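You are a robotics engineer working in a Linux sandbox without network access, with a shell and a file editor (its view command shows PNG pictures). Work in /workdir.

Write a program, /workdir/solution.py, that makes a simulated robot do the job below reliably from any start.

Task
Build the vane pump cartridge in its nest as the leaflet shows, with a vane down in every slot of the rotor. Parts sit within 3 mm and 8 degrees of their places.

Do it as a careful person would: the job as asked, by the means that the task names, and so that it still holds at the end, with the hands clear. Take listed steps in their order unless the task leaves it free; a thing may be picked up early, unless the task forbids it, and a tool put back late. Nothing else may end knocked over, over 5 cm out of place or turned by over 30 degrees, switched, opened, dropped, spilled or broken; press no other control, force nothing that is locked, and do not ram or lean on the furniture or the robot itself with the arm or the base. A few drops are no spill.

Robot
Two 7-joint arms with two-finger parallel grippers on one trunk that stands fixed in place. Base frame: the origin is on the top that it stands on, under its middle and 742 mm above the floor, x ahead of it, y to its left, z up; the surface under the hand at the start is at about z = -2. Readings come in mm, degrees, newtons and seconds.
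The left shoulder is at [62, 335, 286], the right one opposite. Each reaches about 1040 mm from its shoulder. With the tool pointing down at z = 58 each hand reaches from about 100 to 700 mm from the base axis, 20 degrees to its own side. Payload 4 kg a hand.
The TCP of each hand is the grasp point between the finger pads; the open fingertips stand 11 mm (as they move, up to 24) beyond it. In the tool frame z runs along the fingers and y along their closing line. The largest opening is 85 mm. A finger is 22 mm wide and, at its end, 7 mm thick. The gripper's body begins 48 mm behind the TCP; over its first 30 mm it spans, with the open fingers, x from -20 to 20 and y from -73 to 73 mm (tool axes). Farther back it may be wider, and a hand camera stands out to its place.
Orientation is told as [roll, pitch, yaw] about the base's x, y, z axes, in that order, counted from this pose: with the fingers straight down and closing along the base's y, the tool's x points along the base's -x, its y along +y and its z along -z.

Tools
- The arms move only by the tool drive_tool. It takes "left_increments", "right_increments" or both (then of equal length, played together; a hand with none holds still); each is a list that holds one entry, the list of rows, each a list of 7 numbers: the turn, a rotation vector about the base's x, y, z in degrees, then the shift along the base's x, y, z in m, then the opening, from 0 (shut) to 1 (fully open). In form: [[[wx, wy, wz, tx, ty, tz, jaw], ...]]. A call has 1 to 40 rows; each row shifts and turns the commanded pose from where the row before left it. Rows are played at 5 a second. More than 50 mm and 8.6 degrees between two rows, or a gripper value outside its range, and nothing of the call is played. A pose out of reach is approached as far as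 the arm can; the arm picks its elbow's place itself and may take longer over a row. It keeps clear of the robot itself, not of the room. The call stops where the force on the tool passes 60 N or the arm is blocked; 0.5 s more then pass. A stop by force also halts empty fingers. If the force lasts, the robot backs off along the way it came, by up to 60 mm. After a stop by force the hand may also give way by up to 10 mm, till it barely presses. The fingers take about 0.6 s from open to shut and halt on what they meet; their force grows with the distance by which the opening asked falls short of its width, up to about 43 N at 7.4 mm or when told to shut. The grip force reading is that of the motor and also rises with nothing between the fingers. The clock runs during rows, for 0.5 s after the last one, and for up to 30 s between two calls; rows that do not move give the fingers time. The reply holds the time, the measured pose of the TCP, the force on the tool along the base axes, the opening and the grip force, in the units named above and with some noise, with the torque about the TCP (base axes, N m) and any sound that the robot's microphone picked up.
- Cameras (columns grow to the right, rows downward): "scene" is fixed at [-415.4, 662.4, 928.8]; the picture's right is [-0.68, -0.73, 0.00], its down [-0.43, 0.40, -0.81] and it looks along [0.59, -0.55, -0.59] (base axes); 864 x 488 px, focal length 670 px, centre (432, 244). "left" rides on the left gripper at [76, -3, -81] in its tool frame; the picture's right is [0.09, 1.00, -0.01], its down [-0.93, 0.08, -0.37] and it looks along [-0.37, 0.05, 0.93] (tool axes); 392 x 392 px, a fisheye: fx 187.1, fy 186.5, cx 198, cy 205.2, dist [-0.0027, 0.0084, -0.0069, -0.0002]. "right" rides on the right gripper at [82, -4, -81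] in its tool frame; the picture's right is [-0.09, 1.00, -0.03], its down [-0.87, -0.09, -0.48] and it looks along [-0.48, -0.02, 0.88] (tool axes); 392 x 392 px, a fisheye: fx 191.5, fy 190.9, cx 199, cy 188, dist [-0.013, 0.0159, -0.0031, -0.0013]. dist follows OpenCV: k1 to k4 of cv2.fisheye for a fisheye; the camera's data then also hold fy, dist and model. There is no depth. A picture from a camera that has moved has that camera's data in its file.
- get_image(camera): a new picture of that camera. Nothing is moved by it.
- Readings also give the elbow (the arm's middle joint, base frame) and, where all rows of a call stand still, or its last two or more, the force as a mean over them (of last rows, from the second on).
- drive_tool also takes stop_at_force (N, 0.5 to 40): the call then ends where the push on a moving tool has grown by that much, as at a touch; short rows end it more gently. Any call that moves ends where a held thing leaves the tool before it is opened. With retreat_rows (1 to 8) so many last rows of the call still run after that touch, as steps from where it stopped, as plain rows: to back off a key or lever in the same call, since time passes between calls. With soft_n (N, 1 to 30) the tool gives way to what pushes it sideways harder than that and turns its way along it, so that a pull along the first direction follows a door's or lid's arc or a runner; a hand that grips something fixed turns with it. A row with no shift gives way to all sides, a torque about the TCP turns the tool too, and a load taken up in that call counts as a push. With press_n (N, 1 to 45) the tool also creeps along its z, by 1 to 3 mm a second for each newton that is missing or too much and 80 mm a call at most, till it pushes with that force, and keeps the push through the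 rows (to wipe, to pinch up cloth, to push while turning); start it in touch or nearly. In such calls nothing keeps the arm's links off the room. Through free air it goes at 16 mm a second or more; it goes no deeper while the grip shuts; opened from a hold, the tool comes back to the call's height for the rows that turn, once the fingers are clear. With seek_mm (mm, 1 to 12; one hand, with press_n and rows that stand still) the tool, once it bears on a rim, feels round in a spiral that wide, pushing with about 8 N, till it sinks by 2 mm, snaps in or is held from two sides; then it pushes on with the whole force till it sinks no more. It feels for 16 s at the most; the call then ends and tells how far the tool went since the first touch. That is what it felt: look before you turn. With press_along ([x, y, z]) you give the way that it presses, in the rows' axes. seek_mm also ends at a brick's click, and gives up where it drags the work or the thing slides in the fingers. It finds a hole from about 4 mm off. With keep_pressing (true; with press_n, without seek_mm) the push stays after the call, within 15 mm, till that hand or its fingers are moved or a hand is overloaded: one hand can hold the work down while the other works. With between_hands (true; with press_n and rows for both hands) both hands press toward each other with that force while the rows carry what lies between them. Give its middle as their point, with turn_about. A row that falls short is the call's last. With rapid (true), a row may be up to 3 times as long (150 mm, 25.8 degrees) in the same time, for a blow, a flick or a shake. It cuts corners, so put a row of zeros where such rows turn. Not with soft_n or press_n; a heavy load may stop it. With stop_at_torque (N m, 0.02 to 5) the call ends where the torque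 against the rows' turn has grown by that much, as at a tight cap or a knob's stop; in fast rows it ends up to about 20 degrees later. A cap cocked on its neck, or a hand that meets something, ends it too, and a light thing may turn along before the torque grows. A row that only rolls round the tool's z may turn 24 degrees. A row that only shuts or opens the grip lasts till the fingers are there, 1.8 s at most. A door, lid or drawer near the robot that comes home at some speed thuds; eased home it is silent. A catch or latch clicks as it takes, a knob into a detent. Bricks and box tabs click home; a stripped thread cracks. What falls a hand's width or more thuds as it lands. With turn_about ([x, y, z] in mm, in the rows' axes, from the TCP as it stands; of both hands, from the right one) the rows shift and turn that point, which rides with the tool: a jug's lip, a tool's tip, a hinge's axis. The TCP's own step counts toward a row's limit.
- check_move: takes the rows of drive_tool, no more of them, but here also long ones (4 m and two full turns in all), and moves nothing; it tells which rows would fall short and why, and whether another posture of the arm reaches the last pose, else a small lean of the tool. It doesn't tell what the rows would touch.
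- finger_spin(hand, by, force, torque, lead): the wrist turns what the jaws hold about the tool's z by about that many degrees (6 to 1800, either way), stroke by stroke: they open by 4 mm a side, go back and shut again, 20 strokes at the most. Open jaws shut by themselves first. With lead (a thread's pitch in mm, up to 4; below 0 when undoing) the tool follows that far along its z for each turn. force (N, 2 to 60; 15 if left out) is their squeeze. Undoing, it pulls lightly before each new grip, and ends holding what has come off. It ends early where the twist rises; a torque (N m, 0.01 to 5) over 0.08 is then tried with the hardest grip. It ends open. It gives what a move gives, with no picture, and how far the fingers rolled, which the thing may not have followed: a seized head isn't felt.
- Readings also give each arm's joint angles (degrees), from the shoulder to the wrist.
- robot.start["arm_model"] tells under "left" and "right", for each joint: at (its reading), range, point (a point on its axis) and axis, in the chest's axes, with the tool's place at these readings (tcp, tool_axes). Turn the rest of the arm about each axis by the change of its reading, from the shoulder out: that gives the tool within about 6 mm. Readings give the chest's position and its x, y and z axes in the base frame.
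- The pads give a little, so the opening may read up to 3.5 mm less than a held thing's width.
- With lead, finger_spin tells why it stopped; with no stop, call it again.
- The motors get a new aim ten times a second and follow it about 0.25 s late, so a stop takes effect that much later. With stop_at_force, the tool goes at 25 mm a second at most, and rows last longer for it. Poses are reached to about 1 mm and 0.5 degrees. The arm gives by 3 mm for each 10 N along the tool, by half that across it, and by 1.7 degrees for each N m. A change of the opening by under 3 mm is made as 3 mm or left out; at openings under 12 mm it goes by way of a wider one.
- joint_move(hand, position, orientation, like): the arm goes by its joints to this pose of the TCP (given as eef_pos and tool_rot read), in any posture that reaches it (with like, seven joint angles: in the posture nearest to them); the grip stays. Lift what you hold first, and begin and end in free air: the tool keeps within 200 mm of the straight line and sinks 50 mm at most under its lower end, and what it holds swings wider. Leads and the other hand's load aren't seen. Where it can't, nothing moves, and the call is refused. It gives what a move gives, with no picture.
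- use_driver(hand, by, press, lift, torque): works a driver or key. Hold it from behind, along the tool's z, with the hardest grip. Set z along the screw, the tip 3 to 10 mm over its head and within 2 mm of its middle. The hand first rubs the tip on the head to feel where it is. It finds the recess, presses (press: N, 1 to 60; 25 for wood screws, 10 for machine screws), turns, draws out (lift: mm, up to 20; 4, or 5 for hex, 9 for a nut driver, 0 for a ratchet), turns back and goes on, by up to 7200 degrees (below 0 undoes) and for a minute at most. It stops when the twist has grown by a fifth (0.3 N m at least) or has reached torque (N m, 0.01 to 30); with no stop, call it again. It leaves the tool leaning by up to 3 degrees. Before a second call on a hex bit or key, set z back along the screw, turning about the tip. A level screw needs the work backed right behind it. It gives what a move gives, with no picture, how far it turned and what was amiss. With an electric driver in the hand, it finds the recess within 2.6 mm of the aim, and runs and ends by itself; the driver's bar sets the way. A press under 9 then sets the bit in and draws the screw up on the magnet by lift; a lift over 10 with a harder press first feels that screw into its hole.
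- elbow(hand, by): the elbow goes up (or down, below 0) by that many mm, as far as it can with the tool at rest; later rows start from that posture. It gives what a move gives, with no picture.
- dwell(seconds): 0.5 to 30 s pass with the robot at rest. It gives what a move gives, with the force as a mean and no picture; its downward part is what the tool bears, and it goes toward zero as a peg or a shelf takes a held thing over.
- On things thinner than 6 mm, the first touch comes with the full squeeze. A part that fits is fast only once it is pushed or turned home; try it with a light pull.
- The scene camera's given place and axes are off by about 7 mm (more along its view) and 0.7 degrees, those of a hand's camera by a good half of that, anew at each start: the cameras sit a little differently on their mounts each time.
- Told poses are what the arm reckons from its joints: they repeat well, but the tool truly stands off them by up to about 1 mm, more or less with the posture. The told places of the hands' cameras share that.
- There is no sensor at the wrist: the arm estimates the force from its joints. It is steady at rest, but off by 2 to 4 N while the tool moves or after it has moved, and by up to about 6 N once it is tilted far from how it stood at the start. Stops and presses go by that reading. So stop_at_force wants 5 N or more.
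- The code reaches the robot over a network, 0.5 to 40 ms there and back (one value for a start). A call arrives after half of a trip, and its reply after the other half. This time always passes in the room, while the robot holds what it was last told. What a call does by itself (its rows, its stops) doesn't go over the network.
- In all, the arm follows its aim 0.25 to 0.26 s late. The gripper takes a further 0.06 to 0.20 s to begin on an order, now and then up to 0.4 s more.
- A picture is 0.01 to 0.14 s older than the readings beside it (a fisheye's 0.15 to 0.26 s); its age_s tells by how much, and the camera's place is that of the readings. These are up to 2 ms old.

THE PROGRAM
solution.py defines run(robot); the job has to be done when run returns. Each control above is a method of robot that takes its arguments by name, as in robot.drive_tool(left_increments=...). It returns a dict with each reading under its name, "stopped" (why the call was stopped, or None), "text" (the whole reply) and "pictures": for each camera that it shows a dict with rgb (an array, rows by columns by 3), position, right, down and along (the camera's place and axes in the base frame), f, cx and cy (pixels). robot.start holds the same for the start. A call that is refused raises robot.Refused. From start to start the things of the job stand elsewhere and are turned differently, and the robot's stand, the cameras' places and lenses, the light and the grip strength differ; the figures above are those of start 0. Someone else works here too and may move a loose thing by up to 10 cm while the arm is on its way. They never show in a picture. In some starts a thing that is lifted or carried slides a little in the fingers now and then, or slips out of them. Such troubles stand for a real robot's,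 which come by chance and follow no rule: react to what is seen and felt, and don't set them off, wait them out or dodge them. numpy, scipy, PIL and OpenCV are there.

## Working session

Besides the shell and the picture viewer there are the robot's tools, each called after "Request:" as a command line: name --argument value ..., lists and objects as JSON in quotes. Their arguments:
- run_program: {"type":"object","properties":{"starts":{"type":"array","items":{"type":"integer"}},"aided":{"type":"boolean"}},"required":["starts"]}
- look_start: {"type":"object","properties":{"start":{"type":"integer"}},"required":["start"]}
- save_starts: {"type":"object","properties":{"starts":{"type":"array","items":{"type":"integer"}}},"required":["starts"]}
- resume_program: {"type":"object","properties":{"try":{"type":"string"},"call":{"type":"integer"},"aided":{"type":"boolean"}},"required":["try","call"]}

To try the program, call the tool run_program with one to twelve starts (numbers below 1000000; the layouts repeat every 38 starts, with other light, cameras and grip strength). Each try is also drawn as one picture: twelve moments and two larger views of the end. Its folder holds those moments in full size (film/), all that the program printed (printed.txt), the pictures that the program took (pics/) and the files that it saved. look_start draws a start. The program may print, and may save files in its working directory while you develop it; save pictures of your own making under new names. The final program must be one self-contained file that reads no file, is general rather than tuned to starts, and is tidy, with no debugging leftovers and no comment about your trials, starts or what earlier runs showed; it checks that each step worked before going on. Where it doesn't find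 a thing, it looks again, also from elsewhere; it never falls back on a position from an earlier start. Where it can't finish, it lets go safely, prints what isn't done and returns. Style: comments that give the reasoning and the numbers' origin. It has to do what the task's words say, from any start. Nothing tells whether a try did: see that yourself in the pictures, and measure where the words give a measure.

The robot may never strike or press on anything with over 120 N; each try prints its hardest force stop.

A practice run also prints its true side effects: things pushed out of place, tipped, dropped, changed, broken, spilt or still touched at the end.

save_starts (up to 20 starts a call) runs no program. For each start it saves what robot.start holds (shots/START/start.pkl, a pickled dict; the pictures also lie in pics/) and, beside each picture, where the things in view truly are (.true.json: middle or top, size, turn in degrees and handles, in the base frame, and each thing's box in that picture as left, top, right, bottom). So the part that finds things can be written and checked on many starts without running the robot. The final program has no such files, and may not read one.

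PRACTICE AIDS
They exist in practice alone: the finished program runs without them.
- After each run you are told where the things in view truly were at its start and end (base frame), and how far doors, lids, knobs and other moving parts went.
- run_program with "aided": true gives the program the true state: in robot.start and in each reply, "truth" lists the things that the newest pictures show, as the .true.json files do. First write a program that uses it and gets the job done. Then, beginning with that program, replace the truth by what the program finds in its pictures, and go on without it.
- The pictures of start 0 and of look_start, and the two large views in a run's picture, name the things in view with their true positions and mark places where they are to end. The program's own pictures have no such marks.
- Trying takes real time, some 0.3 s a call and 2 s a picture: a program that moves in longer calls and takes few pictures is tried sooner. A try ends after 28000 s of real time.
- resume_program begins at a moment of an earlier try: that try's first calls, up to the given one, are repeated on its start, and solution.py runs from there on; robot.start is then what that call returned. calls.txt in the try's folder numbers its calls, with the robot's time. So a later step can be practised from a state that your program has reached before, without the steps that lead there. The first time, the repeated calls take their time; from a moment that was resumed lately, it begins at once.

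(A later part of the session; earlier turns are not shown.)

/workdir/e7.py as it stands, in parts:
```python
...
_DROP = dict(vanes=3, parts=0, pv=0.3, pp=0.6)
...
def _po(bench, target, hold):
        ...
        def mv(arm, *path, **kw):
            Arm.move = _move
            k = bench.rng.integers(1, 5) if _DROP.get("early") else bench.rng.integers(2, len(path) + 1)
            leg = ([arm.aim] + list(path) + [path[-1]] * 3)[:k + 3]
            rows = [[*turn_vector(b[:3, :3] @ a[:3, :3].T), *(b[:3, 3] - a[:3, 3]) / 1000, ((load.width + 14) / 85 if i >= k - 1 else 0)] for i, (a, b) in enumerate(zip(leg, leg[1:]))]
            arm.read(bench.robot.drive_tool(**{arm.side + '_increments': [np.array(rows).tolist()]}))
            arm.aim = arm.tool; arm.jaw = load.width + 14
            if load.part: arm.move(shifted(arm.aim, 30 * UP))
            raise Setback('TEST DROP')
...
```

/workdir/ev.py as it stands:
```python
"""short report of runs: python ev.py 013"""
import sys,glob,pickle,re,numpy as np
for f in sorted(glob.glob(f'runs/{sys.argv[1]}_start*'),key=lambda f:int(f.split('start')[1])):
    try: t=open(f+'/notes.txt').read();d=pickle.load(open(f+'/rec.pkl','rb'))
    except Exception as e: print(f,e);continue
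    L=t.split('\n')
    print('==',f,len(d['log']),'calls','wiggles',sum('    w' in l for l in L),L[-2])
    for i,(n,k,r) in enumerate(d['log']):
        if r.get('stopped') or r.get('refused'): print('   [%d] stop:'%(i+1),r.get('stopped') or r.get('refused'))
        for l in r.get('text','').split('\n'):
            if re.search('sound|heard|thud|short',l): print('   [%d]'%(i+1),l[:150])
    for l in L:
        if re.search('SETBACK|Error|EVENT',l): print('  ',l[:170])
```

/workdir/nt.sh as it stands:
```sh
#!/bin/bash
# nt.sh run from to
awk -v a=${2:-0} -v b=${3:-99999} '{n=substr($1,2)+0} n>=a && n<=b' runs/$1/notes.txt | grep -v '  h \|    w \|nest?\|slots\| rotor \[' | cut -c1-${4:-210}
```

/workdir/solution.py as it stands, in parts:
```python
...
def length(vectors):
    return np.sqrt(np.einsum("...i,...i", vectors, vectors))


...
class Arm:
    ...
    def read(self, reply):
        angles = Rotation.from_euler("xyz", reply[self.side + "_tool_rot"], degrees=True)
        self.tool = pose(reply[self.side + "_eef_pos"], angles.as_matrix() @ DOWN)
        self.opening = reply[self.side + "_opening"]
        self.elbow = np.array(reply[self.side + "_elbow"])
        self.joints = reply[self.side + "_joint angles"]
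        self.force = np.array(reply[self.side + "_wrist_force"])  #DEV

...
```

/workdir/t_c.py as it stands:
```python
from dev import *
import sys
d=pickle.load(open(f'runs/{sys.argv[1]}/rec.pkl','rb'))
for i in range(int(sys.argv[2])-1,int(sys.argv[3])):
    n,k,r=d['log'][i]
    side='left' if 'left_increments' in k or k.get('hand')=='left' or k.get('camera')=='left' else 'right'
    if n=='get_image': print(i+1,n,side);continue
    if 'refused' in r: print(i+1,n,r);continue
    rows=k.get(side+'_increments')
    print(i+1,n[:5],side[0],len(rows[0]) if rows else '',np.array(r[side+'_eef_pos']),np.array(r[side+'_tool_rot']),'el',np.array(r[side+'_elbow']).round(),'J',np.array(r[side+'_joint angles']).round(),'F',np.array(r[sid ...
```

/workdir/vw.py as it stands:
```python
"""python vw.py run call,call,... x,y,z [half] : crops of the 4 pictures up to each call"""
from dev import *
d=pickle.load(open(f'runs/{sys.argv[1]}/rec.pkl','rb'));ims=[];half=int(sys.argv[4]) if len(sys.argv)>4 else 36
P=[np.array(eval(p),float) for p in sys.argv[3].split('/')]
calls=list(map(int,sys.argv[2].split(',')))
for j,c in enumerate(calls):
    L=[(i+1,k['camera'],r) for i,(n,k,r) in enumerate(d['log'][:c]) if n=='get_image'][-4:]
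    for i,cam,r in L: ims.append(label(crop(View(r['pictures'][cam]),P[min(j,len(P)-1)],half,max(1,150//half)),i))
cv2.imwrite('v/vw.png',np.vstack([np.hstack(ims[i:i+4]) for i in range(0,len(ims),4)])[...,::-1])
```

Request:
run_program --starts '[267,272,273,275,277,278,279]' --aided true

```text
start 267: the program ran to its end; ended at 571 s after 453 calls; force stops 0; side effects: none; picture: runs/028_start267/film.png
truly, at the start (base frame, mm): slotted rotor middle [266.0, 64.0, 19.0], turned 120.0 degrees; cam ring middle [351.0, 144.0, 19.0], turned 83.0 degrees; pump vane middle [311.0, -115.0, 19.0], turned 6.0 degrees; pump vane middle [316.0, -164.0, 19.0], turned 6.0 degrees; pump vane middle [297.0, -215.0, 19.0], turned -169.0 degrees; pump vane middle [328.0, -261.0, 21.0], turned 7.0 degrees; pump vane middle [396.0, -107.0, 19.0], turned 5.0 degrees; pump vane middle [401.0, -156.0, 19.0], turned 6.0 degrees; pump vane middle [406.0, -204.0, 19.0], turned 6.0 degrees; pump vane middle [414.0, -253.0, 23.0], turned 9.0 degrees; top port plate middle [456.0, 151.0, 19.0], turned 168.0 degrees; cartridge base plate middle [385.0, 11.0, 37.0], turned -84.0 degrees; vane cartridge leaflet middle [664.0, 196.0, 126.0], turned -88.0 degrees; vane cartridge kit board middle [336.0, 7.0, 5.0], turned -84.0 degrees; blue works t-shirt middle [777.0, -173.0, 32.0], its own corners (two of the hem, then the upper outer ends) [[734.0, -298.0, -5.0], [758.0, -219.0, -5.0], [845.0, -185.0, -6.0], [656.0, -253.0, -6.0]], the middle of its top edge [787.0, -52.0, -5.0], 14% lying open
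truly, at the end (base frame, mm): cam ring middle [384.0, 12.0, 37.0], turned 96.0 degrees; top port plate middle [384.0, 11.0, 62.0], turned 96.0 degrees; grey tray middle [604.0, 637.0, 177.0], turned -84.0 degrees; 46 mm guide ring middle [811.0, 578.0, 161.0], turned -84.0 degrees; vane cartridge leaflet middle [664.0, 196.0, 126.0], turned -88.0 degrees; 42 mm wiper ring middle [803.0, 657.0, 157.0], turned -84.0 degrees
Setback: TEST DROP.
The cartridge is built.

start 272: the program ran to its end; ended at 665 s after 544 calls; force stops 0; side effects: none; picture: runs/028_start272/film.png
truly, at the start (base frame, mm): slotted rotor middle [361.0, -708.0, 20.0], turned -18.0 degrees; cam ring middle [377.0, -556.0, 20.0], turned 36.0 degrees; top port plate middle [436.0, -456.0, 20.0], turned -58.0 degrees; blue works t-shirt middle [378.0, -74.0, 33.0], its own corners (two of the hem, then the upper outer ends) [[498.0, -19.0, -4.0], [425.0, -55.0, -4.0], [340.0, -17.0, -5.0], [520.0, -105.0, -5.0]], the middle of its top edge [285.0, -152.0, -4.0], 14% lying open; cartridge base plate middle [520.0, -484.0, 37.0], turned 50.0 degrees; vane cartridge leaflet middle [209.0, -425.0, 127.0], turned 55.0 degrees; vane cartridge kit board middle [556.0, -516.0, 6.0], turned 50.0 degrees
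truly, at the end (base frame, mm): slotted rotor middle [520.0, -485.0, 37.0], turned 49.0 degrees; cam ring middle [520.0, -485.0, 37.0], turned 50.0 degrees; top port plate middle [520.0, -485.0, 63.0], turned 50.0 degrees; cartridge base plate middle [520.0, -485.0, 37.0], turned 50.0 degrees; vane cartridge kit board middle [556.0, -516.0, 6.0], turned 50.0 degrees; vane cartridge leaflet middle [209.0, -425.0, 127.0], turned 55.0 degrees
Setback: TEST DROP.
Setback: TEST DROP.
The cartridge is built.

start 273: the program ran to its end; ended at 884 s after 677 calls; force stops 0; side effects: none; picture: runs/028_start273/film.png
truly, at the start (base frame, mm): slotted rotor middle [253.0, 241.0, 21.0], turned -69.0 degrees; cam ring middle [335.0, 79.0, 21.0], turned 44.0 degrees; pump vane middle [255.0, -127.0, 21.0], turned 5.0 degrees; pump vane middle [233.0, -164.0, 21.0], turned -177.0 degrees; pump vane middle [236.0, -225.0, 21.0], turned -7.0 degrees; pump vane middle [257.0, -259.0, 21.0], turned 1.0 degrees; pump vane middle [311.0, -115.0, 21.0], turned 164.0 degrees; pump vane middle [334.0, -170.0, 21.0], turned -180.0 degrees; pump vane middle [316.0, -205.0, 21.0], turned 175.0 degrees; pump vane middle [313.0, -269.0, 21.0], turned -173.0 degrees; top port plate middle [411.0, -72.0, 21.0], turned 13.0 degrees; vane cartridge leaflet middle [602.0, 117.0, 130.0], turned -90.0 degrees; cartridge base plate middle [332.0, -20.0, 36.0], turned -89.0 degrees; vane cartridge kit board middle [288.0, -20.0, 8.0], turned -89.0 degrees; blue works t-shirt middle [711.0, -238.0, 36.0], its own corners (two of the hem, then the upper outer ends) [[657.0, -359.0, -1.0], [688.0, -283.0, -1.0], [778.0, -257.0, -2.0], [584.0, -307.0, -2.0]], the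 middle of its top edge [732.0, -119.0, -1.0], 14% lying open
truly, at the end (base frame, mm): cam ring middle [332.0, -19.0, 36.0], turned 91.0 degrees; top port plate middle [333.0, -19.0, 60.0], turned -89.0 degrees; vane cartridge leaflet middle [602.0, 117.0, 130.0], turned -90.0 degrees
Setback: the right arm was stopped: stopped in row 2 (right hand): the held thing left the tool; the commanded pose is now the measured one.
Setback: TEST DROP.
Setback: TEST DROP.
Setback: TEST DROP.
Setback: the fingers did not close on it.
The cartridge is built.

start 275: the program ran to its end; ended at 1124 s after 872 calls; force stops 0; side effects: none; picture: runs/028_start275/film.png
truly, at the start (base frame, mm): slotted rotor middle [276.0, 161.0, 14.0], turned 130.0 degrees; cam ring middle [444.0, 100.0, 9.0], turned -67.0 degrees; pump vane middle [278.0, -90.0, 14.0], turned -174.0 degrees; pump vane middle [283.0, -133.0, 14.0], turned -172.0 degrees; pump vane middle [288.0, -175.0, 14.0], turned -173.0 degrees; pump vane middle [293.0, -218.0, 14.0], turned -176.0 degrees; pump vane middle [353.0, -81.0, 14.0], turned -173.0 degrees; pump vane middle [358.0, -124.0, 14.0], turned -173.0 degrees; pump vane middle [364.0, -166.0, 14.0], turned -173.0 degrees; pump vane middle [369.0, -209.0, 14.0], turned -173.0 degrees; top port plate middle [448.0, -36.0, 11.0], turned 15.0 degrees; vane cartridge leaflet middle [599.0, 210.0, 124.0], turned -88.0 degrees; cartridge base plate middle [341.0, 23.0, 29.0], turned -83.0 degrees; vane cartridge kit board middle [299.0, 18.0, 1.0], turned -83.0 degrees; blue works t-shirt middle [742.0, -154.0, 30.0], its own corners (two of the hem, then the upper outer ends) [[701.0, -280.0, -8.0], [724.0, -201.0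, -7.0], [810.0, -166.0, -8.0], [623.0, -236.0, -8.0]], the middle of its top edge [750.0, -33.0, -7.0], 14% lying open
truly, at the end (base frame, mm): cam ring middle [341.0, 23.0, 29.0], turned -83.0 degrees; top port plate middle [342.0, 23.0, 52.0], turned 97.0 degrees; grey tray middle [556.0, 653.0, 173.0], turned -83.0 degrees; vane cartridge leaflet middle [599.0, 210.0, 124.0], turned -88.0 degrees
Setback: the fingers did not close on it.
Setback: TEST DROP.
Setback: the right arm was stopped: stopped in row 4 (right hand): the held thing left the tool; the commanded pose is now the measured one.
Setback: the right arm was stopped: stopped in row 1 (right hand): the held thing left the tool; the commanded pose is now the measured one.
Setback: TEST DROP.
Setback: the vane does not go into its slot.
Setback: the left arm was stopped: stopped in row 4 (left hand): the held thing left the tool; the commanded pose is now the measured one.
The cartridge is built.

start 277: the program ran to its end; ended at 722 s after 540 calls; force stops 0; side effects: none; picture: runs/028_start277/film.png
truly, at the start (base frame, mm): slotted rotor middle [241.0, 150.0, 17.0], turned 57.0 degrees; cam ring middle [322.0, 179.0, 17.0], turned 60.0 degrees; pump vane middle [261.0, -81.0, 17.0], turned 2.0 degrees; pump vane middle [266.0, -124.0, 17.0], turned -174.0 degrees; pump vane middle [270.0, -168.0, 17.0], turned -174.0 degrees; pump vane middle [338.0, -73.0, 17.0], turned 5.0 degrees; pump vane middle [361.0, -110.0, 17.0], turned 173.0 degrees; top port plate middle [452.0, 27.0, 5.0], turned 171.0 degrees; cartridge base plate middle [327.0, 33.0, 32.0], turned -84.0 degrees; vane cartridge kit board middle [284.0, 29.0, 4.0], turned -84.0 degrees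; vane cartridge leaflet middle [614.0, 232.0, 126.0], turned -82.0 degrees; blue works t-shirt middle [725.0, -150.0, 32.0], its own corners (two of the hem, then the upper outer ends) [[682.0, -275.0, -5.0], [706.0, -196.0, -5.0], [793.0, -163.0, -5.0], [604.0, -230.0, -5.0]], the middle of its top edge [735.0, -29.0, -5.0], 14% lying open
truly, at the end (base frame, mm): cam ring middle [327.0, 33.0, 32.0], turned 96.0 degrees; top port plate middle [327.0, 33.0, 56.0], turned 96.0 degrees; grey tray middle [551.0, 660.0, 177.0], turned -84.0 degrees; vane cartridge leaflet middle [614.0, 232.0, 126.0], turned -82.0 degrees
Setback: TEST DROP.
Setback: TEST DROP.
Setback: the left arm was stopped: stopped in row 4 (left hand): the held thing left the tool; the commanded pose is now the measured one.
Setback: the left arm was stopped: stopped in row 1 (left hand): the held thing left the tool; the commanded pose is now the measured one.
Setback: TEST DROP.
The cartridge is built.

start 278: the program ran to its end; ended at 556 s after 429 calls; force stops 0; side effects: none; picture: runs/028_start278/film.png
truly, at the start (base frame, mm): slotted rotor middle [274.0, 60.0, 22.0], turned 170.0 degrees; cam ring middle [469.0, 70.0, 17.0], turned -115.0 degrees; pump vane middle [245.0, -164.0, 22.0], turned 174.0 degrees; pump vane middle [240.0, -209.0, 22.0], turned 174.0 degrees; pump vane middle [235.0, -254.0, 22.0], turned 174.0 degrees; pump vane middle [294.0, -265.0, 22.0], turned 162.0 degrees; top port plate middle [345.0, 207.0, 22.0], turned 148.0 degrees; vane cartridge leaflet middle [671.0, 99.0, 131.0], turned -88.0 degrees; cartridge base plate middle [343.0, -17.0, 39.0], turned -96.0 degrees; vane cartridge kit board middle [297.0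, -12.0, 9.0], turned -96.0 degrees
truly, at the end (base frame, mm): cam ring middle [343.0, -16.0, 39.0], turned -96.0 degrees; top port plate middle [343.0, -17.0, 63.0], turned 84.0 degrees; grey tray middle [691.0, 548.0, 181.0], turned -96.0 degrees; blue works t-shirt middle [691.0, -280.0, 37.0], its own corners (two of the hem, then the upper outer ends) [[622.0, -393.0, 0.0], [663.0, -321.0, 0.0], [755.0, -306.0, -1.0], [556.0, -333.0, -1.0]], the middle of its top edge [726.0, -163.0, 0.0], 14% lying open
Setback: TEST DROP.
The cartridge is built.

start 279: the program ran to its end; ended at 1155 s after 910 calls; force stops 0; side effects: none; picture: runs/028_start279/film.png
truly, at the start (base frame, mm): slotted rotor middle [746.0, -175.0, 17.0], turned -89.0 degrees; cam ring middle [567.0, 12.0, 15.0], turned -162.0 degrees; top port plate middle [739.0, -81.0, 17.0], turned 29.0 degrees; vane cartridge leaflet middle [390.0, -140.0, 126.0], turned 97.0 degrees; blue works t-shirt middle [267.0, 233.0, 32.0], its own corners (two of the hem, then the upper outer ends) [[311.0, 357.0, -5.0], [286.0, 279.0, -5.0], [199.0, 245.0, -5.0], [388.0, 312.0, -5.0]], the middle of its top edge [257.0, 112.0, -5.0], 14% lying open
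truly, at the end (base frame, mm): slotted rotor middle [663.0, 47.0, 33.0], turned 6.0 degrees; cam ring middle [663.0, 48.0, 33.0], turned 96.0 degrees; top port plate middle [792.0, 36.0, 17.0], turned 75.0 degrees; grey tray middle [437.0, -578.0, 177.0], turned 96.0 degrees; 46 mm guide ring middle [230.0, -518.0, 162.0], turned 96.0 degrees; 42 mm wiper ring middle [238.0, -597.0, 157.0], turned -84.0 degrees; 36 mm rod seal middle [246.0, -677.0, 158.0], turned 96.0 degrees; vane cartridge leaflet middle [390.0, -140.0, 126.0], turned 97.0 degrees; 46 mm guide ring middle [96.0, -530.0, 162.0], turned 109.0 degrees; blue works t-shirt middle [267.0, 233.0, 32.0], its own corners (two of the hem, then the upper outer ends) [[311.0, 357.0, -5.0], [286.0, 279.0, -5.0], [199.0, 245.0, -5.0], [388.0, 312.0, -5.0]], the middle of its top edge [257.0, 112.0, -5.0], 14% lying open
Setback: TEST DROP.
Setback: TEST DROP.
Setback: TEST DROP.
Setback: the right arm was stopped: stopped in row 4 (right hand): the held thing left the tool; the commanded pose is now the measured one.
Setback: the right arm was stopped: stopped in row 14 (right hand): the held thing left the tool; the commanded pose is now the measured one.
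Setback: the fingers did not close on it.
Setback: the fingers did not close on it.
Setback: the fingers did not close on it.
Setback: the fingers did not close on it.
Setback: the fingers did not close on it.
Setback: the fingers did not close on it.
Setback: the fingers did not close on it.
Setback: the fingers did not close on it.
Setback: the fingers did not close on it.
Setback: the fingers did not close on it.
Not done: the top port plate.
```

```bash
cd /workdir && python ev.py 028 | grep -v "TEST DROP" | cut -c1-150; ./nt.sh 028_start279 600 800 | head -70
```

```text
== runs/028_start267 453 calls wiggles 0 cpu 32 mem 240
   [62] stop: stopped in row 7 (right hand): the force on the tool changed by as much as was asked; the commanded pose now lies on the row's line, as 
   [98] stop: stopped in row 7 (right hand): the force on the tool changed by as much as was asked; the commanded pose now lies on the row's line, as 
   [445] stop: stopped in row 7 (left hand): the force on the tool changed by as much as was asked; the commanded pose now lies on the row's line, as 
== runs/028_start272 544 calls wiggles 0 cpu 44 mem 236
== runs/028_start273 677 calls wiggles 7 cpu 68 mem 244
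   [38] stop: stopped in row 2 (right hand): the held thing left the tool; the commanded pose is now the measured one
   [39] stop: stopped in row 1 (right hand): the held thing left the tool; the commanded pose is now the measured one
   [78] stop: stopped in row 7 (right hand): the force on the tool changed by as much as was asked; the commanded pose now lies on the row's line, as 
   [117] stop: stopped in row 7 (right hand): the force on the tool changed by as much as was asked; the commanded pose now lies on the row's line, as
   [349] stop: stopped in row 1 (left hand): the held thing left the tool; the commanded pose is now the measured one
   [669] stop: stopped in row 7 (left hand): the force on the tool changed by as much as was asked; the commanded pose now lies on the row's line, as 
   [38] SETBACK the right arm was stopped: stopped in row 2 (right hand): the held thing left the tool; the commanded pose is now the measured one
   [351] SETBACK the fingers did not close on it
== runs/028_start275 872 calls wiggles 24 cpu 90 mem 286
   [80] stop: stopped in row 7 (right hand): the force on the tool changed by as much as was asked; the commanded pose now lies on the row's line, as 
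   [115] stop: stopped in row 7 (right hand): the force on the tool changed by as much as was asked; the commanded pose now lies on the row's line, as
   [220] stop: stopped in row 4 (right hand): the held thing left the tool; the commanded pose is now the measured one
   [264] stop: stopped in row 1 (right hand): the held thing left the tool; the commanded pose is now the measured one
   [528] stop: stopped in row 4 (left hand): the held thing left the tool; the commanded pose is now the measured one
   [864] stop: stopped in row 7 (left hand): the force on the tool changed by as much as was asked; the commanded pose now lies on the row's line, as 
   [39] SETBACK the fingers did not close on it
   [220] SETBACK the right arm was stopped: stopped in row 4 (right hand): the held thing left the tool; the commanded pose is now the measured one
   [264] SETBACK the right arm was stopped: stopped in row 1 (right hand): the held thing left the tool; the commanded pose is now the measured one
   [449] SETBACK the vane does not go into its slot
   [528] SETBACK the left arm was stopped: stopped in row 4 (left hand): the held thing left the tool; the commanded pose is now the measured one
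== runs/028_start277 540 calls wiggles 0 cpu 75 mem 240
   [59] stop: stopped in row 7 (right hand): the force on the tool changed by as much as was asked; the commanded pose now lies on the row's line, as 
   [94] stop: stopped in row 7 (right hand): the force on the tool changed by as much as was asked; the commanded pose now lies on the row's line, as 
   [335] stop: stopped in row 4 (left hand): the held thing left the tool; the commanded pose is now the measured one
   [357] stop: stopped in row 1 (left hand): the held thing left the tool; the commanded pose is now the measured one
   [532] stop: stopped in row 7 (left hand): the force on the tool changed by as much as was asked; the commanded pose now lies on the row's line, as 
   [335] SETBACK the left arm was stopped: stopped in row 4 (left hand): the held thing left the tool; the commanded pose is now the measured one
   [357] SETBACK the left arm was stopped: stopped in row 1 (left hand): the held thing left the tool; the commanded pose is now the measured one
== runs/028_start278 429 calls wiggles 0 cpu 31 mem 240
   [60] stop: stopped in row 7 (right hand): the force on the tool changed by as much as was asked; the commanded pose now lies on the row's line, as 
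   [96] stop: stopped in row 7 (right hand): the force on the tool changed by as much as was asked; the commanded pose now lies on the row's line, as 
   [421] stop: stopped in row 7 (left hand): the force on the tool changed by as much as was asked; the commanded pose now lies on the row's line, as 
== runs/028_start279 910 calls wiggles 1 cpu 89 mem 366
   [710] stop: stopped in row 4 (right hand): the held thing left the tool; the commanded pose is now the measured one
   [726] stop: stopped in row 14 (right hand): the held thing left the tool; the commanded pose is now the measured one
   [710] SETBACK the right arm was stopped: stopped in row 4 (right hand): the held thing left the tool; the commanded pose is now the measured one
   [726] SETBACK the right arm was stopped: stopped in row 14 (right hand): the held thing left the tool; the commanded pose is now the measured one
   [762] SETBACK the fingers did not close on it
   [777] SETBACK the fingers did not close on it
   [792] SETBACK the fingers did not close on it
   [807] SETBACK the fingers did not close on it
   [822] SETBACK the fingers did not close on it
   [837] SETBACK the fingers did not close on it
   [852] SETBACK the fingers did not close on it
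   [867] SETBACK the fingers did not close on it
   [889] SETBACK the fingers did not close on it
   [904] SETBACK the fingers did not close on it
[605] vane stray [(2.54, 2, [770.7, 203.8, 5.9, -0.0, -0.0, -162.2]), (0.0, 10, [773.8, 194.8, 9.1, 24.0, -129.0, -104.2])]
[605] grip left room 4.12 open 18.95 lean 12.0 [-8.78  0.   23.46]
[613] picked 9.9 9.95 [ 0.38 -0.21 -0.18] [0.7 1.1 3.5]
[626] elbow [391.3 177.9 496. ] 62.85 [0.38 0.44 0.08]
[631] elbow [394.9 141.  456.9] 45.36 [-0.28 -0.35 -0.4 ]
[635] vane stray [(2.73, 2, [617.1, -75.1, 5.8, 0.0, 0.0, 107.9]), (0.24, 2, [626.7, -72.6, 5.9, 0.0, 0.0, 106.3])]
[635] grip right room 4.13 open 18.95 lean 55.0 [-5.61  0.   29.75]
[642] elbow [ 409.9 -334.1  518.8] -113.32 [0.19 0.09 0.23]
[644] elbow [ 432.1 -368.   478.2] -57.06 [ 0.33 -0.23  0.51]
[651] picked 9.9 9.95 [ 0.47  0.03 -0.58] [-0.5 -2.9  2.4]
[653] elbow [ 459.1 -353.1  418. ] -47.48 [-0.52 -0.38  0.13]
[661] elbow [317.9 -84.  509.2] 85.11 [-0.21  0.1   0.34]
[672] grip right room 5.64 open 18 lean 0.0 [-3.5   0.   28.69]
[673] elbow [333. -63. 464.] 46.13 [-0.31 -0.03 -0.27]
[683] vane stand [(2.83, 23, [620.5, -103.8, 17.0, -0.9, -0.4, -160.8])]
[683] grip right room 5.64 open 18 lean 0.0 [ 3.5   0.   28.69]
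[686] picked 2.4 2.55 [-0.05  0.04 -0.15] [-1.2 -0.8  0.2]
[703] spot [[(0.39, [738, -80])]]
[703] measured top port plate [738.86 -80.48   6.17  -0.02  -0.23  29.09] 0.99
[703] grip right room 5.19 open 40.49 lean 10.0 [-2.89  0.   40.17]
[705] relook [738.81 -80.45   6.21   0.     0.    29.07]
[708] picked 27.2 26.49 [-0.3  -0.22  0.23] [-0.7 -0.5 -0.4]
[710] SETBACK the right arm was stopped: stopped in row 4 (right hand): the held thing left the tool; the commanded pose is now the measured one
[715] seated? top port plate [-1.45  0.43 -4.37 -0.47  3.57 -0.74] 0.36
[719] spot [[(0.39, [743, -78])]]
[719] measured top port plate [743.05 -78.73   6.03  -0.29   0.17  27.16] 0.97
[719] grip right room 5.19 open 40.49 lean 10.0 [-2.89  0.   40.17]
[721] relook [743.06 -78.65   6.21   0.     0.    27.13]
[724] picked 27.2 26.49 [-0.06  0.37 -0.24] [-0.9 -1.1  0.9]
[726] SETBACK the right arm was stopped: stopped in row 14 (right hand): the held thing left the tool; the commanded pose is now the measured one
[731] seated? top port plate [ 0.44  0.05 -9.65  0.49 -0.07  0.09] 0.61
[735] spot [[(0.21, [793, 34])]]
[735] measured top port plate [663.28  48.06  34.11   0.61   1.84  95.53] 0.8
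[737] spot [[]]
[739] spot [[(0.21, [793, 36])]]
[743] spot [[(0.23, [792, 36])]]
[743] measured top port plate [795.08  37.64  14.53   0.17 -14.45  76.  ] 0.5
[747] spot [[]]
[749] spot [[]]
[751] spot [[(0.27, [791, 36])]]
[755] spot [[(0.21, [791, 36])]]
[755] measured top port plate [ 792.11   35.7    17.37    1.48   -1.73 -104.86] 0.78
[755] grip left room 5.19 open 40.47 lean 20.0 [-6.32 -0.   41.16]
[757] relook [ 791.84   35.67   17.41   -0.     -0.   -104.76]
[760] picked 0.0 26.47 [-0.05 -0.69  0.77] [-0.1  2.5  2. ]
[762] SETBACK the fingers did not close on it
[766] seated? top port plate [-0.41 -0.54 -6.22 -2.1   4.44 -0.32] 0.44
[770] spot [[(0.21, [791, 36])]]
[770] measured top port plate [ 792.01   35.71   17.04    0.6    -1.75 -105.  ] 0.76
[770] grip left room 5.19 open 40.47 lean 20.0 [-6.32 -0.   41.16]
[772] relook [ 791.86   35.85   16.95   -0.     -0.   -104.83]
[775] picked 0.0 26.47 [-0.63 -0.07  0.29] [1.  2.6 2.5]
[777] SETBACK the fingers did not close on it
[781] seated? top port plate [ 1.8   0.18 -5.65  0.13 -3.9   0.4 ] 0.39
[785] spot [[(0.22, [791, 35])]]
[785] measured top port plate [791.86  35.86  17.02  -0.48  -0.73  75.21] 0.75
[785] grip left room 5.19 open 40.47 lean 20.0 [-6.32 -0.   41.16]
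[787] relook [791.91  35.63  16.76   0.     0.    75.32]
[790] picked 0.0 26.47 [ 0.12 -0.13  0.68] [1.4 2.4 1.9]
[792] SETBACK the fingers did not close on it
[796] seated? top port plate [ 0.34  1.81 -0.16  0.64  0.24  3.73] 0.35
[800] spot [[(0.21, [791, 36])]]
[800] measured top port plate [792.25  35.9   16.74  -2.21  -1.66  75.14] 0.77
[800] grip left room 5.19 open 40.47 lean 20.0 [-6.32 -0.   41.16]
```

```bash
cd /workdir && python vw.py 028_start279 757,721 792,36,20/743,-78,15 75; python t_c.py 028_start279 724 728 | cut -c1-250
```

```text
724 drive r 1 [739.  -79.9  46.5] [   0.    10.1 -168. ] el [ 405. -172.  468.] J [ 26.  64.  14.  48. -12.  58.  -3.] F [-1. -1.  1.] o 27.2 
725 drive r 2 [738.2 -79.7  59.5] [   0.    10.1 -168. ] el [ 402. -173.  473.] J [ 26.  63.  14.  48. -12.  60.  -3.] F [ 1.  1. -4.] o 27.2 
726 drive r 15 [662.4  43.6 112. ] [  0.1   9.7 -99.2] el [ 392. -167.  487.] J [27. 62. -5. 42. -4. 71. 53.] F [-0.  1. -0.] o 0.0 stopped in row 14 (right hand): the held thing left the tool; the commanded pose is now the measured one
727 drive r 1 [662.5  43.8 112.3] [  0.1   9.7 -99.3] el [ 392. -167.  487.] J [27. 62. -5. 42. -4. 71. 53.] F [-0.  1. -0.] o 0.0 
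728 drive r 7 [657.6 -34.3 105.3] [  0.    0.1 -99.4] el [ 389. -177.  498.] J [26. 60. -1. 46.  1. 74. 54.] F [-0. -0. -0.] o 84.7 
```

View /workdir/v/vw.png

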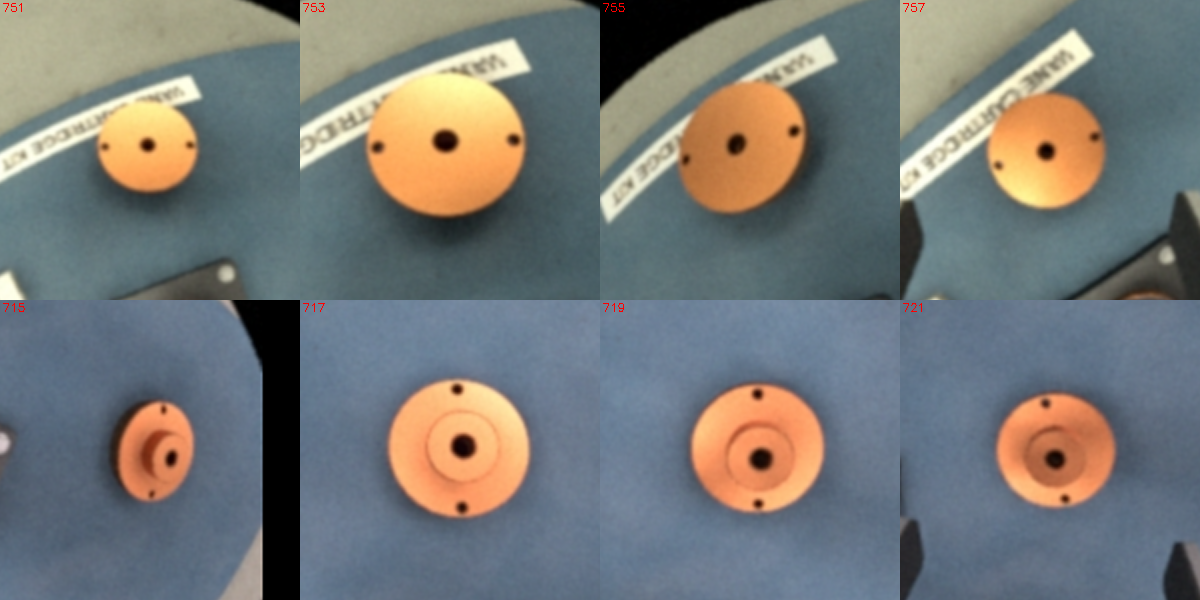

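```bash
cd /workdir && cat e8.py; python - <<'E'
s=open('/workdir/e7.py').read()
s=s.replace("""            leg = (""","""            if _DROP.get('late'):
                d = bench.rng.uniform(12, 45)
                k = max(1, 1 + int(np.argmin([abs(length((p - target)[:2, 3]) - d) for p in path])))
            leg = (""")
s=s.replace("leg = ([arm.aim] + list(path) + [path[-1]] * 3)[:k + 3]","leg = ([arm.aim] + list(path) + [path[-1]] * 3)[:k + 3]\n            if _DROP.get('late'): leg = leg[:k + 1] + [leg[k]] * 3")
open('/workdir/e7.py','w').write(s)
E
cat > e12.py <<'E'

_DROP.update(vanes=0, parts=14, pp=0.8, late=True)
STEPS = [s for s in STEPS if 'vane' not in s[0]]
_fp = find_part
def find_part(bench, part):
    try: return _fp(bench, part)
    except Setback:
        bench.nf = getattr(bench, 'nf', 0) + 1
        if bench.nf > 1: raise RuntimeError('lost')
        raise
E
cat src/p*.py e7.py e12.py rec.py > solution.py && python -c "import runpy;runpy.run_path('solution.py')"; ./nt.sh 028_start275 25 60;  ./nt.sh 028_start275 395 470;  ./nt.sh 028_start273 330 375
```

```text
_DROP.update(vanes=0, parts=6, pp=0.67)
STEPS = [s for s in STEPS if 'vane' not in s[0]]
ATTEMPTS = 7
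[26] calibrated right 0.89 1.0 [341.21  23.55   2.35] -83.24 95.08
[28] spot [[(0.3, [277, 161])], [(0.18, [447, 101])], [(0.18, [441, -28])]]
[32] spot [[(0.34, [276, 161])], [], []]
[32] grip right room 4.97 open 51.65 lean 0.0 [ 0.    0.   31.34]
[34] relook [276.36 160.91   2.03   0.     0.   130.6 ]
[37] picked 0.0 37.65 [-0.14  0.54  0.36] [-1.1  1.3  1.3]
[39] SETBACK the fingers did not close on it
[47] spot [[(0.39, [190, 187])], [], []]
[49] spot [[(0.29, [190, 187])], [(0.2, [447, 101]), (0.14, [190, 187])], [(0.19, [440, -28])]]
[53] spot [[(0.36, [190, 187])], [], []]
[53] grip right room 4.97 open 51.65 lean 10.0 [-1.82 -0.   33.09]
[55] relook [190.68 187.67   1.86   0.     0.   124.67]
[58] picked 37.2 37.65 [-0.25 -0.59  0.02] [0.9 0.2 0.1]
[401] vane stand [(1.46, 23, [284.1, -88.4, 15.6, -5.1, 57.5, 13.6])]
[401] grip left room 0.34 open 9 lean 20.0 [-1.37  0.   29.97]
[410] picked 2.4 2.48 [ 0.06  0.26 -0.14] [-2.3 -1.7  0.8]
[449] SETBACK the vane does not go into its slot
[469] spot [[]]
[469] spot [[]]
[469] spot [[]]
[469] spot [[]]
[469] vanes [(2.49, 10, [-120, -16, 4]), (0.63, 23, [-75, -141, 10]), (0.54, 2, [-44, -17, 8]), (0.52, 2, [-21, -27, 17]), (0.43, 23, [-22, -1, 54])]
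[341] vane stray [(2.68, 2, [312.3, -104.0, 10.9, 0.0, 0.0, 62.0])]
[341] grip left room 3.86 open 31.95 lean 25.0 [ 8.65  0.   23.71]
[349] picked 0.0 22.95 [ 0.96  0.59 -2.46] [ 0.6 -2.1  0.7]
[351] SETBACK the fingers did not close on it
[359] spot [[]]
[359] spot [[(0.34, [409, -71])]]
[359] spot [[(0.34, [409, -71])]]
[359] spot [[(0.2, [409, -72])]]
[359] vanes [(2.67, 2, [71, -15, 0]), (0.94, 23, [88, -71, 10]), (0.57, 23, [94, -11, 13]), (0.57, 23, [25, 60, 10]), (0.33, 23, [149, -76, 10])]
[369] vane stray [(2.65, 2, [287.9, -266.6, 10.6, 0.0, 0.0, 9.7]), (0.35, 2, [289.3, -276.2, 10.7, 0.0, 0.0, 9.0])]
[369] grip left room 3.44 open 18.87 lean 12.0 [ 1.47  0.   25.02]
```

Request:
run_program --starts '[304,306,307,308,309,312]' --aided true

```text
start 304: the program ran to its end; ended at 315 s after 240 calls; force stops 0; side effects: none; picture: runs/029_start304/film.png
truly, at the start (base frame, mm): slotted rotor middle [237.0, 218.0, 22.0], turned -176.0 degrees; cam ring middle [393.0, 34.0, 22.0], turned -80.0 degrees; pump vane middle [233.0, -110.0, 22.0], turned -177.0 degrees; pump vane middle [232.0, -156.0, 22.0], turned 178.0 degrees; pump vane middle [231.0, -201.0, 22.0], turned -3.0 degrees; pump vane middle [230.0, -247.0, 22.0], turned 179.0 degrees; pump vane middle [317.0, -92.0, 22.0], turned -1.0 degrees; pump vane middle [313.0, -158.0, 22.0], turned 179.0 degrees; pump vane middle [312.0, -203.0, 22.0], turned 179.0 degrees; pump vane middle [311.0, -249.0, 22.0], turned -179.0 degrees; top port plate middle [282.0, 101.0, 22.0], turned -90.0 degrees; vane cartridge leaflet middle [557.0, 123.0, 130.0], turned -89.0 degrees; cartridge base plate middle [317.0, -1.0, 38.0], turned -91.0 degrees; blue works t-shirt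 middle [686.0, -233.0, 36.0], its own corners (two of the hem, then the upper outer ends) [[627.0, -352.0, -1.0], [662.0, -277.0, -1.0], [752.0, -255.0, -1.0], [556.0, -298.0, -1.0]], the middle of its top edge [711.0, -115.0, -1.0], 14% lying open; vane cartridge kit board middle [271.0, 0.0, 9.0], turned -91.0 degrees
truly, at the end (base frame, mm): cam ring middle [317.0, -1.0, 38.0], turned 92.0 degrees; pump vane middle [233.0, -110.0, 22.0], turned -177.0 degrees; pump vane middle [232.0, -156.0, 22.0], turned 178.0 degrees; pump vane middle [231.0, -201.0, 22.0], turned -3.0 degrees; pump vane middle [317.0, -92.0, 22.0], turned -1.0 degrees; pump vane middle [313.0, -158.0, 22.0], turned 179.0 degrees; pump vane middle [312.0, -203.0, 22.0], turned 179.0 degrees; top port plate middle [317.0, -1.0, 63.0], turned -88.0 degrees; grey tray middle [617.0, 592.0, 180.0], turned -91.0 degrees; vane cartridge leaflet middle [579.0, 128.0, 130.0], turned -85.0 degrees; blue works t-shirt middle [686.0, -233.0, 36.0], its own corners (two of the hem, then the upper outer ends) [[627.0, -352.0, -1.0], [662.0, -277.0, -1.0], [752.0, -255.0, -1.0], [556.0, -298.0, -1.0]], the middle of its top edge [711.0, -115.0, -1.0], 14% lying open
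Setback: TEST DROP.
Setback: TEST DROP.
Setback: TEST DROP.
Setback: TEST DROP.
Setback: TEST DROP.
The cartridge is built.

start 306: the program ran to its end; ended at 177 s after 112 calls; force stops 0; side effects: none; picture: runs/029_start306/film.png
truly, at the start (base frame, mm): slotted rotor middle [205.0, 56.0, 21.0], turned -6.0 degrees; cam ring middle [362.0, 48.0, 21.0], turned 129.0 degrees; pump vane middle [200.0, -101.0, 21.0], turned 175.0 degrees; pump vane middle [196.0, -144.0, 21.0], turned -5.0 degrees; pump vane middle [192.0, -186.0, 21.0], turned -1.0 degrees; pump vane middle [188.0, -229.0, 21.0], turned -7.0 degrees; pump vane middle [276.0, -108.0, 21.0], turned 175.0 degrees; pump vane middle [272.0, -151.0, 21.0], turned -10.0 degrees; pump vane middle [268.0, -193.0, 21.0], turned 175.0 degrees; pump vane middle [264.0, -236.0, 21.0], turned 175.0 degrees; top port plate middle [360.0, 196.0, 21.0], turned 83.0 degrees; vane cartridge leaflet middle [540.0, 78.0, 131.0], turned -96.0 degrees; blue works t-shirt middle [640.0, -262.0, 37.0], its own corners (two of the hem, then the upper outer ends) [[573.0, -376.0, 0.0], [613.0, -303.0, 0.0], [705.0, -287.0, -1.0], [506.0, -317.0, -1.0]], the middle of its top edge [673.0, -145.0, 0.0], 14% lying open; cartridge base plate middle [286.0, -4.0, 36.0], turned -95.0 degrees; vane cartridge kit board middle [243.0, 0.0, 9.0], turned -95.0 degrees
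truly, at the end (base frame, mm): slotted rotor middle [152.0, 284.0, 28.0], turned -77.0 degrees; cam ring middle [362.0, 48.0, 21.0], turned 129.0 degrees; pump vane middle [200.0, -101.0, 21.0], turned 175.0 degrees; pump vane middle [196.0, -144.0, 21.0], turned -5.0 degrees; pump vane middle [276.0, -108.0, 21.0], turned 175.0 degrees; pump vane middle [272.0, -151.0, 21.0], turned -10.0 degrees; pump vane middle [268.0, -193.0, 21.0], turned 175.0 degrees; pump vane middle [264.0, -236.0, 21.0], turned 175.0 degrees; top port plate middle [360.0, 196.0, 21.0], turned 83.0 degrees; cartridge base plate middle [286.0, -4.0, 36.0], turned -95.0 degrees; vane cartridge kit board middle [243.0, 0.0, 9.0], turned -95.0 degrees; vane cartridge leaflet middle [540.0, 78.0, 131.0], turned -96.0 degrees; grey tray middle [628.0, 567.0, 180.0], turned -95.0 degrees; 46 mm guide ring middle [819.0, 468.0, 166.0], turned -95.0 degrees; 42 mm wiper ring middle [827.0, 548.0, 162.0], turned -95.0 degrees; blue works t-shirt middle [640.0, -262.0, 37.0], its own corners (two of the hem, then the upper outer ends) [[573.0, -376.0, 0.0], [613.0, -303.0, 0.0], [705.0, -287.0, -1.0], [506.0, -317.0, -1.0]], the middle of its top edge [673.0, -145.0, 0.0], 14% lying open
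Setback: TEST DROP.
Setback: TEST DROP.
Setback: the rotor is nowhere to be seen.
EXC ne 2064, in run
    missing = build(bench)
  File "solution.py", line 2047, in build
    attempt(bench, put_in, what)
    ~~~~~~~^^^^^^^^^^^^^^^^^^^^^
  File "solution.py", line 2024, in attempt
    return action(bench, *what)
  File "solution.py", line 1686, in put_in_part
    seat = take_part(bench, part)
  File "solution.py", line 1666, in take_part
    place, views = find_part(bench, part)
                   ~~~~~~~~~^^^^^^^^^^^^^
  File "solution.py", line 2103, in find_part
    if bench.nf > 1: raise RuntimeError('lost')
                     ^^^^^^^^^^^^^^^^^^^^^^^^^^
RuntimeError: lost

start 307: the program ran to its end; ended at 243 s after 173 calls; force stops 0; side effects: vc ring on the floor; picture: runs/029_start307/film.png
truly, at the start (base frame, mm): slotted rotor middle [352.0, 240.0, 21.0], turned 9.0 degrees; cam ring middle [432.0, 44.0, 21.0], turned -20.0 degrees; pump vane middle [263.0, -133.0, 21.0], turned 173.0 degrees; pump vane middle [258.0, -176.0, 21.0], turned -10.0 degrees; pump vane middle [228.0, -217.0, 21.0], turned -6.0 degrees; pump vane middle [248.0, -264.0, 21.0], turned 173.0 degrees; pump vane middle [341.0, -142.0, 21.0], turned 173.0 degrees; pump vane middle [336.0, -185.0, 21.0], turned 176.0 degrees; pump vane middle [331.0, -229.0, 21.0], turned 173.0 degrees; pump vane middle [326.0, -273.0, 21.0], turned 173.0 degrees; top port plate middle [377.0, 143.0, 21.0], turned -33.0 degrees; vane cartridge leaflet middle [687.0, 83.0, 130.0], turned -88.0 degrees; cartridge base plate middle [354.0, -35.0, 37.0], turned -97.0 degrees; blue works t-shirt middle [701.0, -300.0, 37.0], its own corners (two of the hem, then the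 upper outer ends) [[632.0, -413.0, -1.0], [673.0, -342.0, -1.0], [765.0, -328.0, -1.0], [566.0, -353.0, -1.0]], the middle of its top edge [737.0, -185.0, -1.0], 14% lying open; vane cartridge kit board middle [310.0, -30.0, 9.0], turned -97.0 degrees
truly, at the end (base frame, mm): slotted rotor middle [353.0, -35.0, 37.0], turned 84.0 degrees; cam ring middle [-1571.0, -1735.0, -730.0], turned -122.0 degrees; pump vane middle [263.0, -133.0, 21.0], turned 173.0 degrees; pump vane middle [258.0, -176.0, 21.0], turned -10.0 degrees; pump vane middle [228.0, -217.0, 21.0], turned -6.0 degrees; pump vane middle [248.0, -264.0, 21.0], turned 173.0 degrees; pump vane middle [341.0, -142.0, 21.0], turned 173.0 degrees; pump vane middle [336.0, -185.0, 21.0], turned 176.0 degrees; pump vane middle [331.0, -229.0, 21.0], turned 173.0 degrees; top port plate middle [377.0, 143.0, 21.0], turned -33.0 degrees; cartridge base plate middle [353.0, -35.0, 37.0], turned -98.0 degrees; vane cartridge kit board middle [310.0, -30.0, 9.0], turned -97.0 degrees; grey tray middle [708.0, 528.0, 182.0], turned -97.0 degrees; vane cartridge leaflet middle [687.0, 83.0, 130.0], turned -88.0 degrees
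Setback: TEST DROP.
Setback: TEST DROP.
Setback: TEST DROP.
Setback: the cam ring is nowhere to be seen.
EXC ne 2064, in run
    missing = build(bench)
  File "solution.py", line 2047, in build
    attempt(bench, put_in, what)
    ~~~~~~~^^^^^^^^^^^^^^^^^^^^^
  File "solution.py", line 2024, in attempt
    return action(bench, *what)
  File "solution.py", line 1686, in put_in_part
    seat = take_part(bench, part)
  File "solution.py", line 1666, in take_part
    place, views = find_part(bench, part)
                   ~~~~~~~~~^^^^^^^^^^^^^
  File "solution.py", line 2103, in find_part
    if bench.nf > 1: raise RuntimeError('lost')
                     ^^^^^^^^^^^^^^^^^^^^^^^^^^
RuntimeError: lost

start 308: the program ran to its end; ended at 376 s after 301 calls; force stops 0; side effects: none; picture: runs/029_start308/film.png
truly, at the start (base frame, mm): slotted rotor middle [363.0, 224.0, 21.0], turned -75.0 degrees; cam ring middle [407.0, 59.0, 21.0], turned -113.0 degrees; pump vane middle [236.0, -125.0, 21.0], turned 1.0 degrees; pump vane middle [237.0, -171.0, 21.0], turned -179.0 degrees; pump vane middle [237.0, -216.0, 21.0], turned -179.0 degrees; pump vane middle [214.0, -258.0, 21.0], turned 178.0 degrees; top port plate middle [411.0, 139.0, 21.0], turned -25.0 degrees; vane cartridge leaflet middle [585.0, 134.0, 130.0], turned -89.0 degrees; cartridge base plate middle [316.0, -12.0, 38.0], turned -89.0 degrees; blue works t-shirt middle [693.0, -232.0, 36.0], its own corners (two of the hem, then the upper outer ends) [[638.0, -353.0, -1.0], [670.0, -277.0, -1.0], [760.0, -251.0, -2.0], [565.0, -301.0, -2.0]], the middle of its top edge [714.0, -113.0, -1.0], 14% lying open; vane cartridge kit board middle [271.0, -13.0, 8.0], turned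 -89.0 degrees
truly, at the end (base frame, mm): 
Setback: TEST DROP.
Setback: TEST DROP.
Setback: the fingers did not close on it.
Setback: the fingers did not close on it.
Setback: the fingers did not close on it.
Setback: the fingers did not close on it.
Setback: the fingers did not close on it.
Setback: the fingers did not close on it.
Setback: the fingers did not close on it.
Setback: the fingers did not close on it.
Setback: the fingers did not close on it.
Setback: the fingers did not close on it.
Not done: the top port plate.

start 309: the program ran to its end; ended at 260 s after 193 calls; force stops 0; side effects: none; picture: runs/029_start309/film.png
truly, at the start (base frame, mm): slotted rotor middle [361.0, 233.0, 23.0], turned -13.0 degrees; cam ring middle [265.0, 76.0, 23.0], turned -119.0 degrees; pump vane middle [229.0, -114.0, 23.0], turned -6.0 degrees; pump vane middle [244.0, -149.0, 23.0], turned 170.0 degrees; pump vane middle [220.0, -204.0, 23.0], turned 174.0 degrees; pump vane middle [235.0, -250.0, 23.0], turned 165.0 degrees; pump vane middle [309.0, -122.0, 23.0], turned 174.0 degrees; pump vane middle [304.0, -167.0, 23.0], turned 174.0 degrees; pump vane middle [300.0, -212.0, 23.0], turned 174.0 degrees; pump vane middle [295.0, -257.0, 23.0], turned 174.0 degrees; top port plate middle [303.0, 186.0, 23.0], turned -8.0 degrees; vane cartridge leaflet middle [643.0, 105.0, 131.0], turned -91.0 degrees; cartridge base plate middle [321.0, -13.0, 39.0], turned -96.0 degrees; vane cartridge kit board middle [276.0, -8.0, 10.0], turned -96.0 degrees; blue works t-shirt middle [671.0, -274.0, 38.0], its own corners (two of the hem, then the upper outer ends) [[602.0, -387.0, 0.0], [643.0, -315.0, 0.0], [735.0, -300.0, 0.0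], [536.0, -328.0, 0.0]], the middle of its top edge [705.0, -157.0, 0.0], 14% lying open
truly, at the end (base frame, mm): slotted rotor middle [321.0, -13.0, 39.0], turned -6.0 degrees; cam ring middle [321.0, -13.0, 39.0], turned -96.0 degrees; pump vane middle [229.0, -114.0, 23.0], turned -6.0 degrees; pump vane middle [244.0, -149.0, 23.0], turned 170.0 degrees; pump vane middle [309.0, -122.0, 23.0], turned 174.0 degrees; pump vane middle [304.0, -167.0, 23.0], turned 174.0 degrees; top port plate middle [321.0, -14.0, 63.0], turned 84.0 degrees; blue works t-shirt middle [671.0, -274.0, 38.0], its own corners (two of the hem, then the upper outer ends) [[602.0, -387.0, 0.0], [643.0, -315.0, 0.0], [735.0, -300.0, 0.0], [536.0, -328.0, 0.0]], the middle of its top edge [705.0, -157.0, 0.0], 14% lying open
Setback: TEST DROP.
Setback: TEST DROP.
Setback: TEST DROP.
The cartridge is built.

start 312: the program ran to its end; ended at 226 s after 150 calls; force stops 0; side effects: vc rotor on the floor; picture: runs/029_start312/film.png
truly, at the start (base frame, mm): slotted rotor middle [274.0, 187.0, 21.0], turned -152.0 degrees; cam ring middle [428.0, 70.0, 21.0], turned -17.0 degrees; pump vane middle [250.0, -124.0, 21.0], turned 173.0 degrees; pump vane middle [244.0, -171.0, 21.0], turned 170.0 degrees; pump vane middle [263.0, -212.0, 21.0], turned -171.0 degrees; pump vane middle [233.0, -264.0, 21.0], turned 176.0 degrees; pump vane middle [354.0, -127.0, 21.0], turned 161.0 degrees; pump vane middle [305.0, -173.0, 21.0], turned 176.0 degrees; pump vane middle [322.0, -227.0, 21.0], turned 173.0 degrees; pump vane middle [316.0, -274.0, 21.0], turned 173.0 degrees; top port plate middle [400.0, 182.0, 21.0], turned 71.0 degrees; vane cartridge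 leaflet middle [630.0, 94.0, 129.0], turned -95.0 degrees; blue works t-shirt middle [691.0, -286.0, 35.0], its own corners (two of the hem, then the upper outer ends) [[621.0, -398.0, -2.0], [662.0, -327.0, -2.0], [754.0, -313.0, -3.0], [555.0, -337.0, -3.0]], the middle of its top edge [727.0, -170.0, -2.0], 14% lying open; cartridge base plate middle [347.0, -19.0, 38.0], turned -97.0 degrees; vane cartridge kit board middle [300.0, -14.0, 8.0], turned -97.0 degrees
truly, at the end (base frame, mm): slotted rotor middle [-993.0, 250.0, -723.0], turned -9.0 degrees; cam ring middle [428.0, 70.0, 21.0], turned -17.0 degrees; pump vane middle [250.0, -124.0, 21.0], turned 173.0 degrees; pump vane middle [244.0, -171.0, 21.0], turned 170.0 degrees; pump vane middle [263.0, -212.0, 21.0], turned -171.0 degrees; pump vane middle [233.0, -264.0, 21.0], turned 176.0 degrees; pump vane middle [354.0, -127.0, 21.0], turned 161.0 degrees; pump vane middle [305.0, -173.0, 21.0], turned 176.0 degrees; pump vane middle [322.0, -227.0, 21.0], turned 173.0 degrees; pump vane middle [316.0, -274.0, 21.0], turned 173.0 degrees; top port plate middle [400.0, 182.0, 21.0], turned 71.0 degrees; cartridge base plate middle [347.0, -19.0, 38.0], turned -98.0 degrees; vane cartridge kit board middle [300.0, -14.0, 8.0], turned -97.0 degrees; vane cartridge leaflet middle [630.0, 94.0, 129.0], turned -95.0 degrees; grey tray middle [700.0, 542.0, 179.0], turned -97.0 degrees; blue works t-shirt middle [691.0, -286.0, 35.0], its own corners (two of the hem, then the upper outer ends) [[621.0, -398.0, -2.0], [662.0, -327.0, -2.0], [754.0, -313.0, -3.0], [555.0, -337.0, -3.0]], the middle of its top edge [727.0, -170.0, -2.0], 14% lying open
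Setback: the fingers did not close on it.
Setback: TEST DROP.
Setback: TEST DROP.
Setback: TEST DROP.
Setback: the rotor is nowhere to be seen.
EXC ne 2064, in run
    missing = build(bench)
  File "solution.py", line 2047, in build
    attempt(bench, put_in, what)
    ~~~~~~~^^^^^^^^^^^^^^^^^^^^^
  File "solution.py", line 2024, in attempt
    return action(bench, *what)
  File "solution.py", line 1686, in put_in_part
    seat = take_part(bench, part)
  File "solution.py", line 1666, in take_part
    place, views = find_part(bench, part)
                   ~~~~~~~~~^^^^^^^^^^^^^
  File "solution.py", line 2103, in find_part
    if bench.nf > 1: raise RuntimeError('lost')
                     ^^^^^^^^^^^^^^^^^^^^^^^^^^
RuntimeError: lost
```

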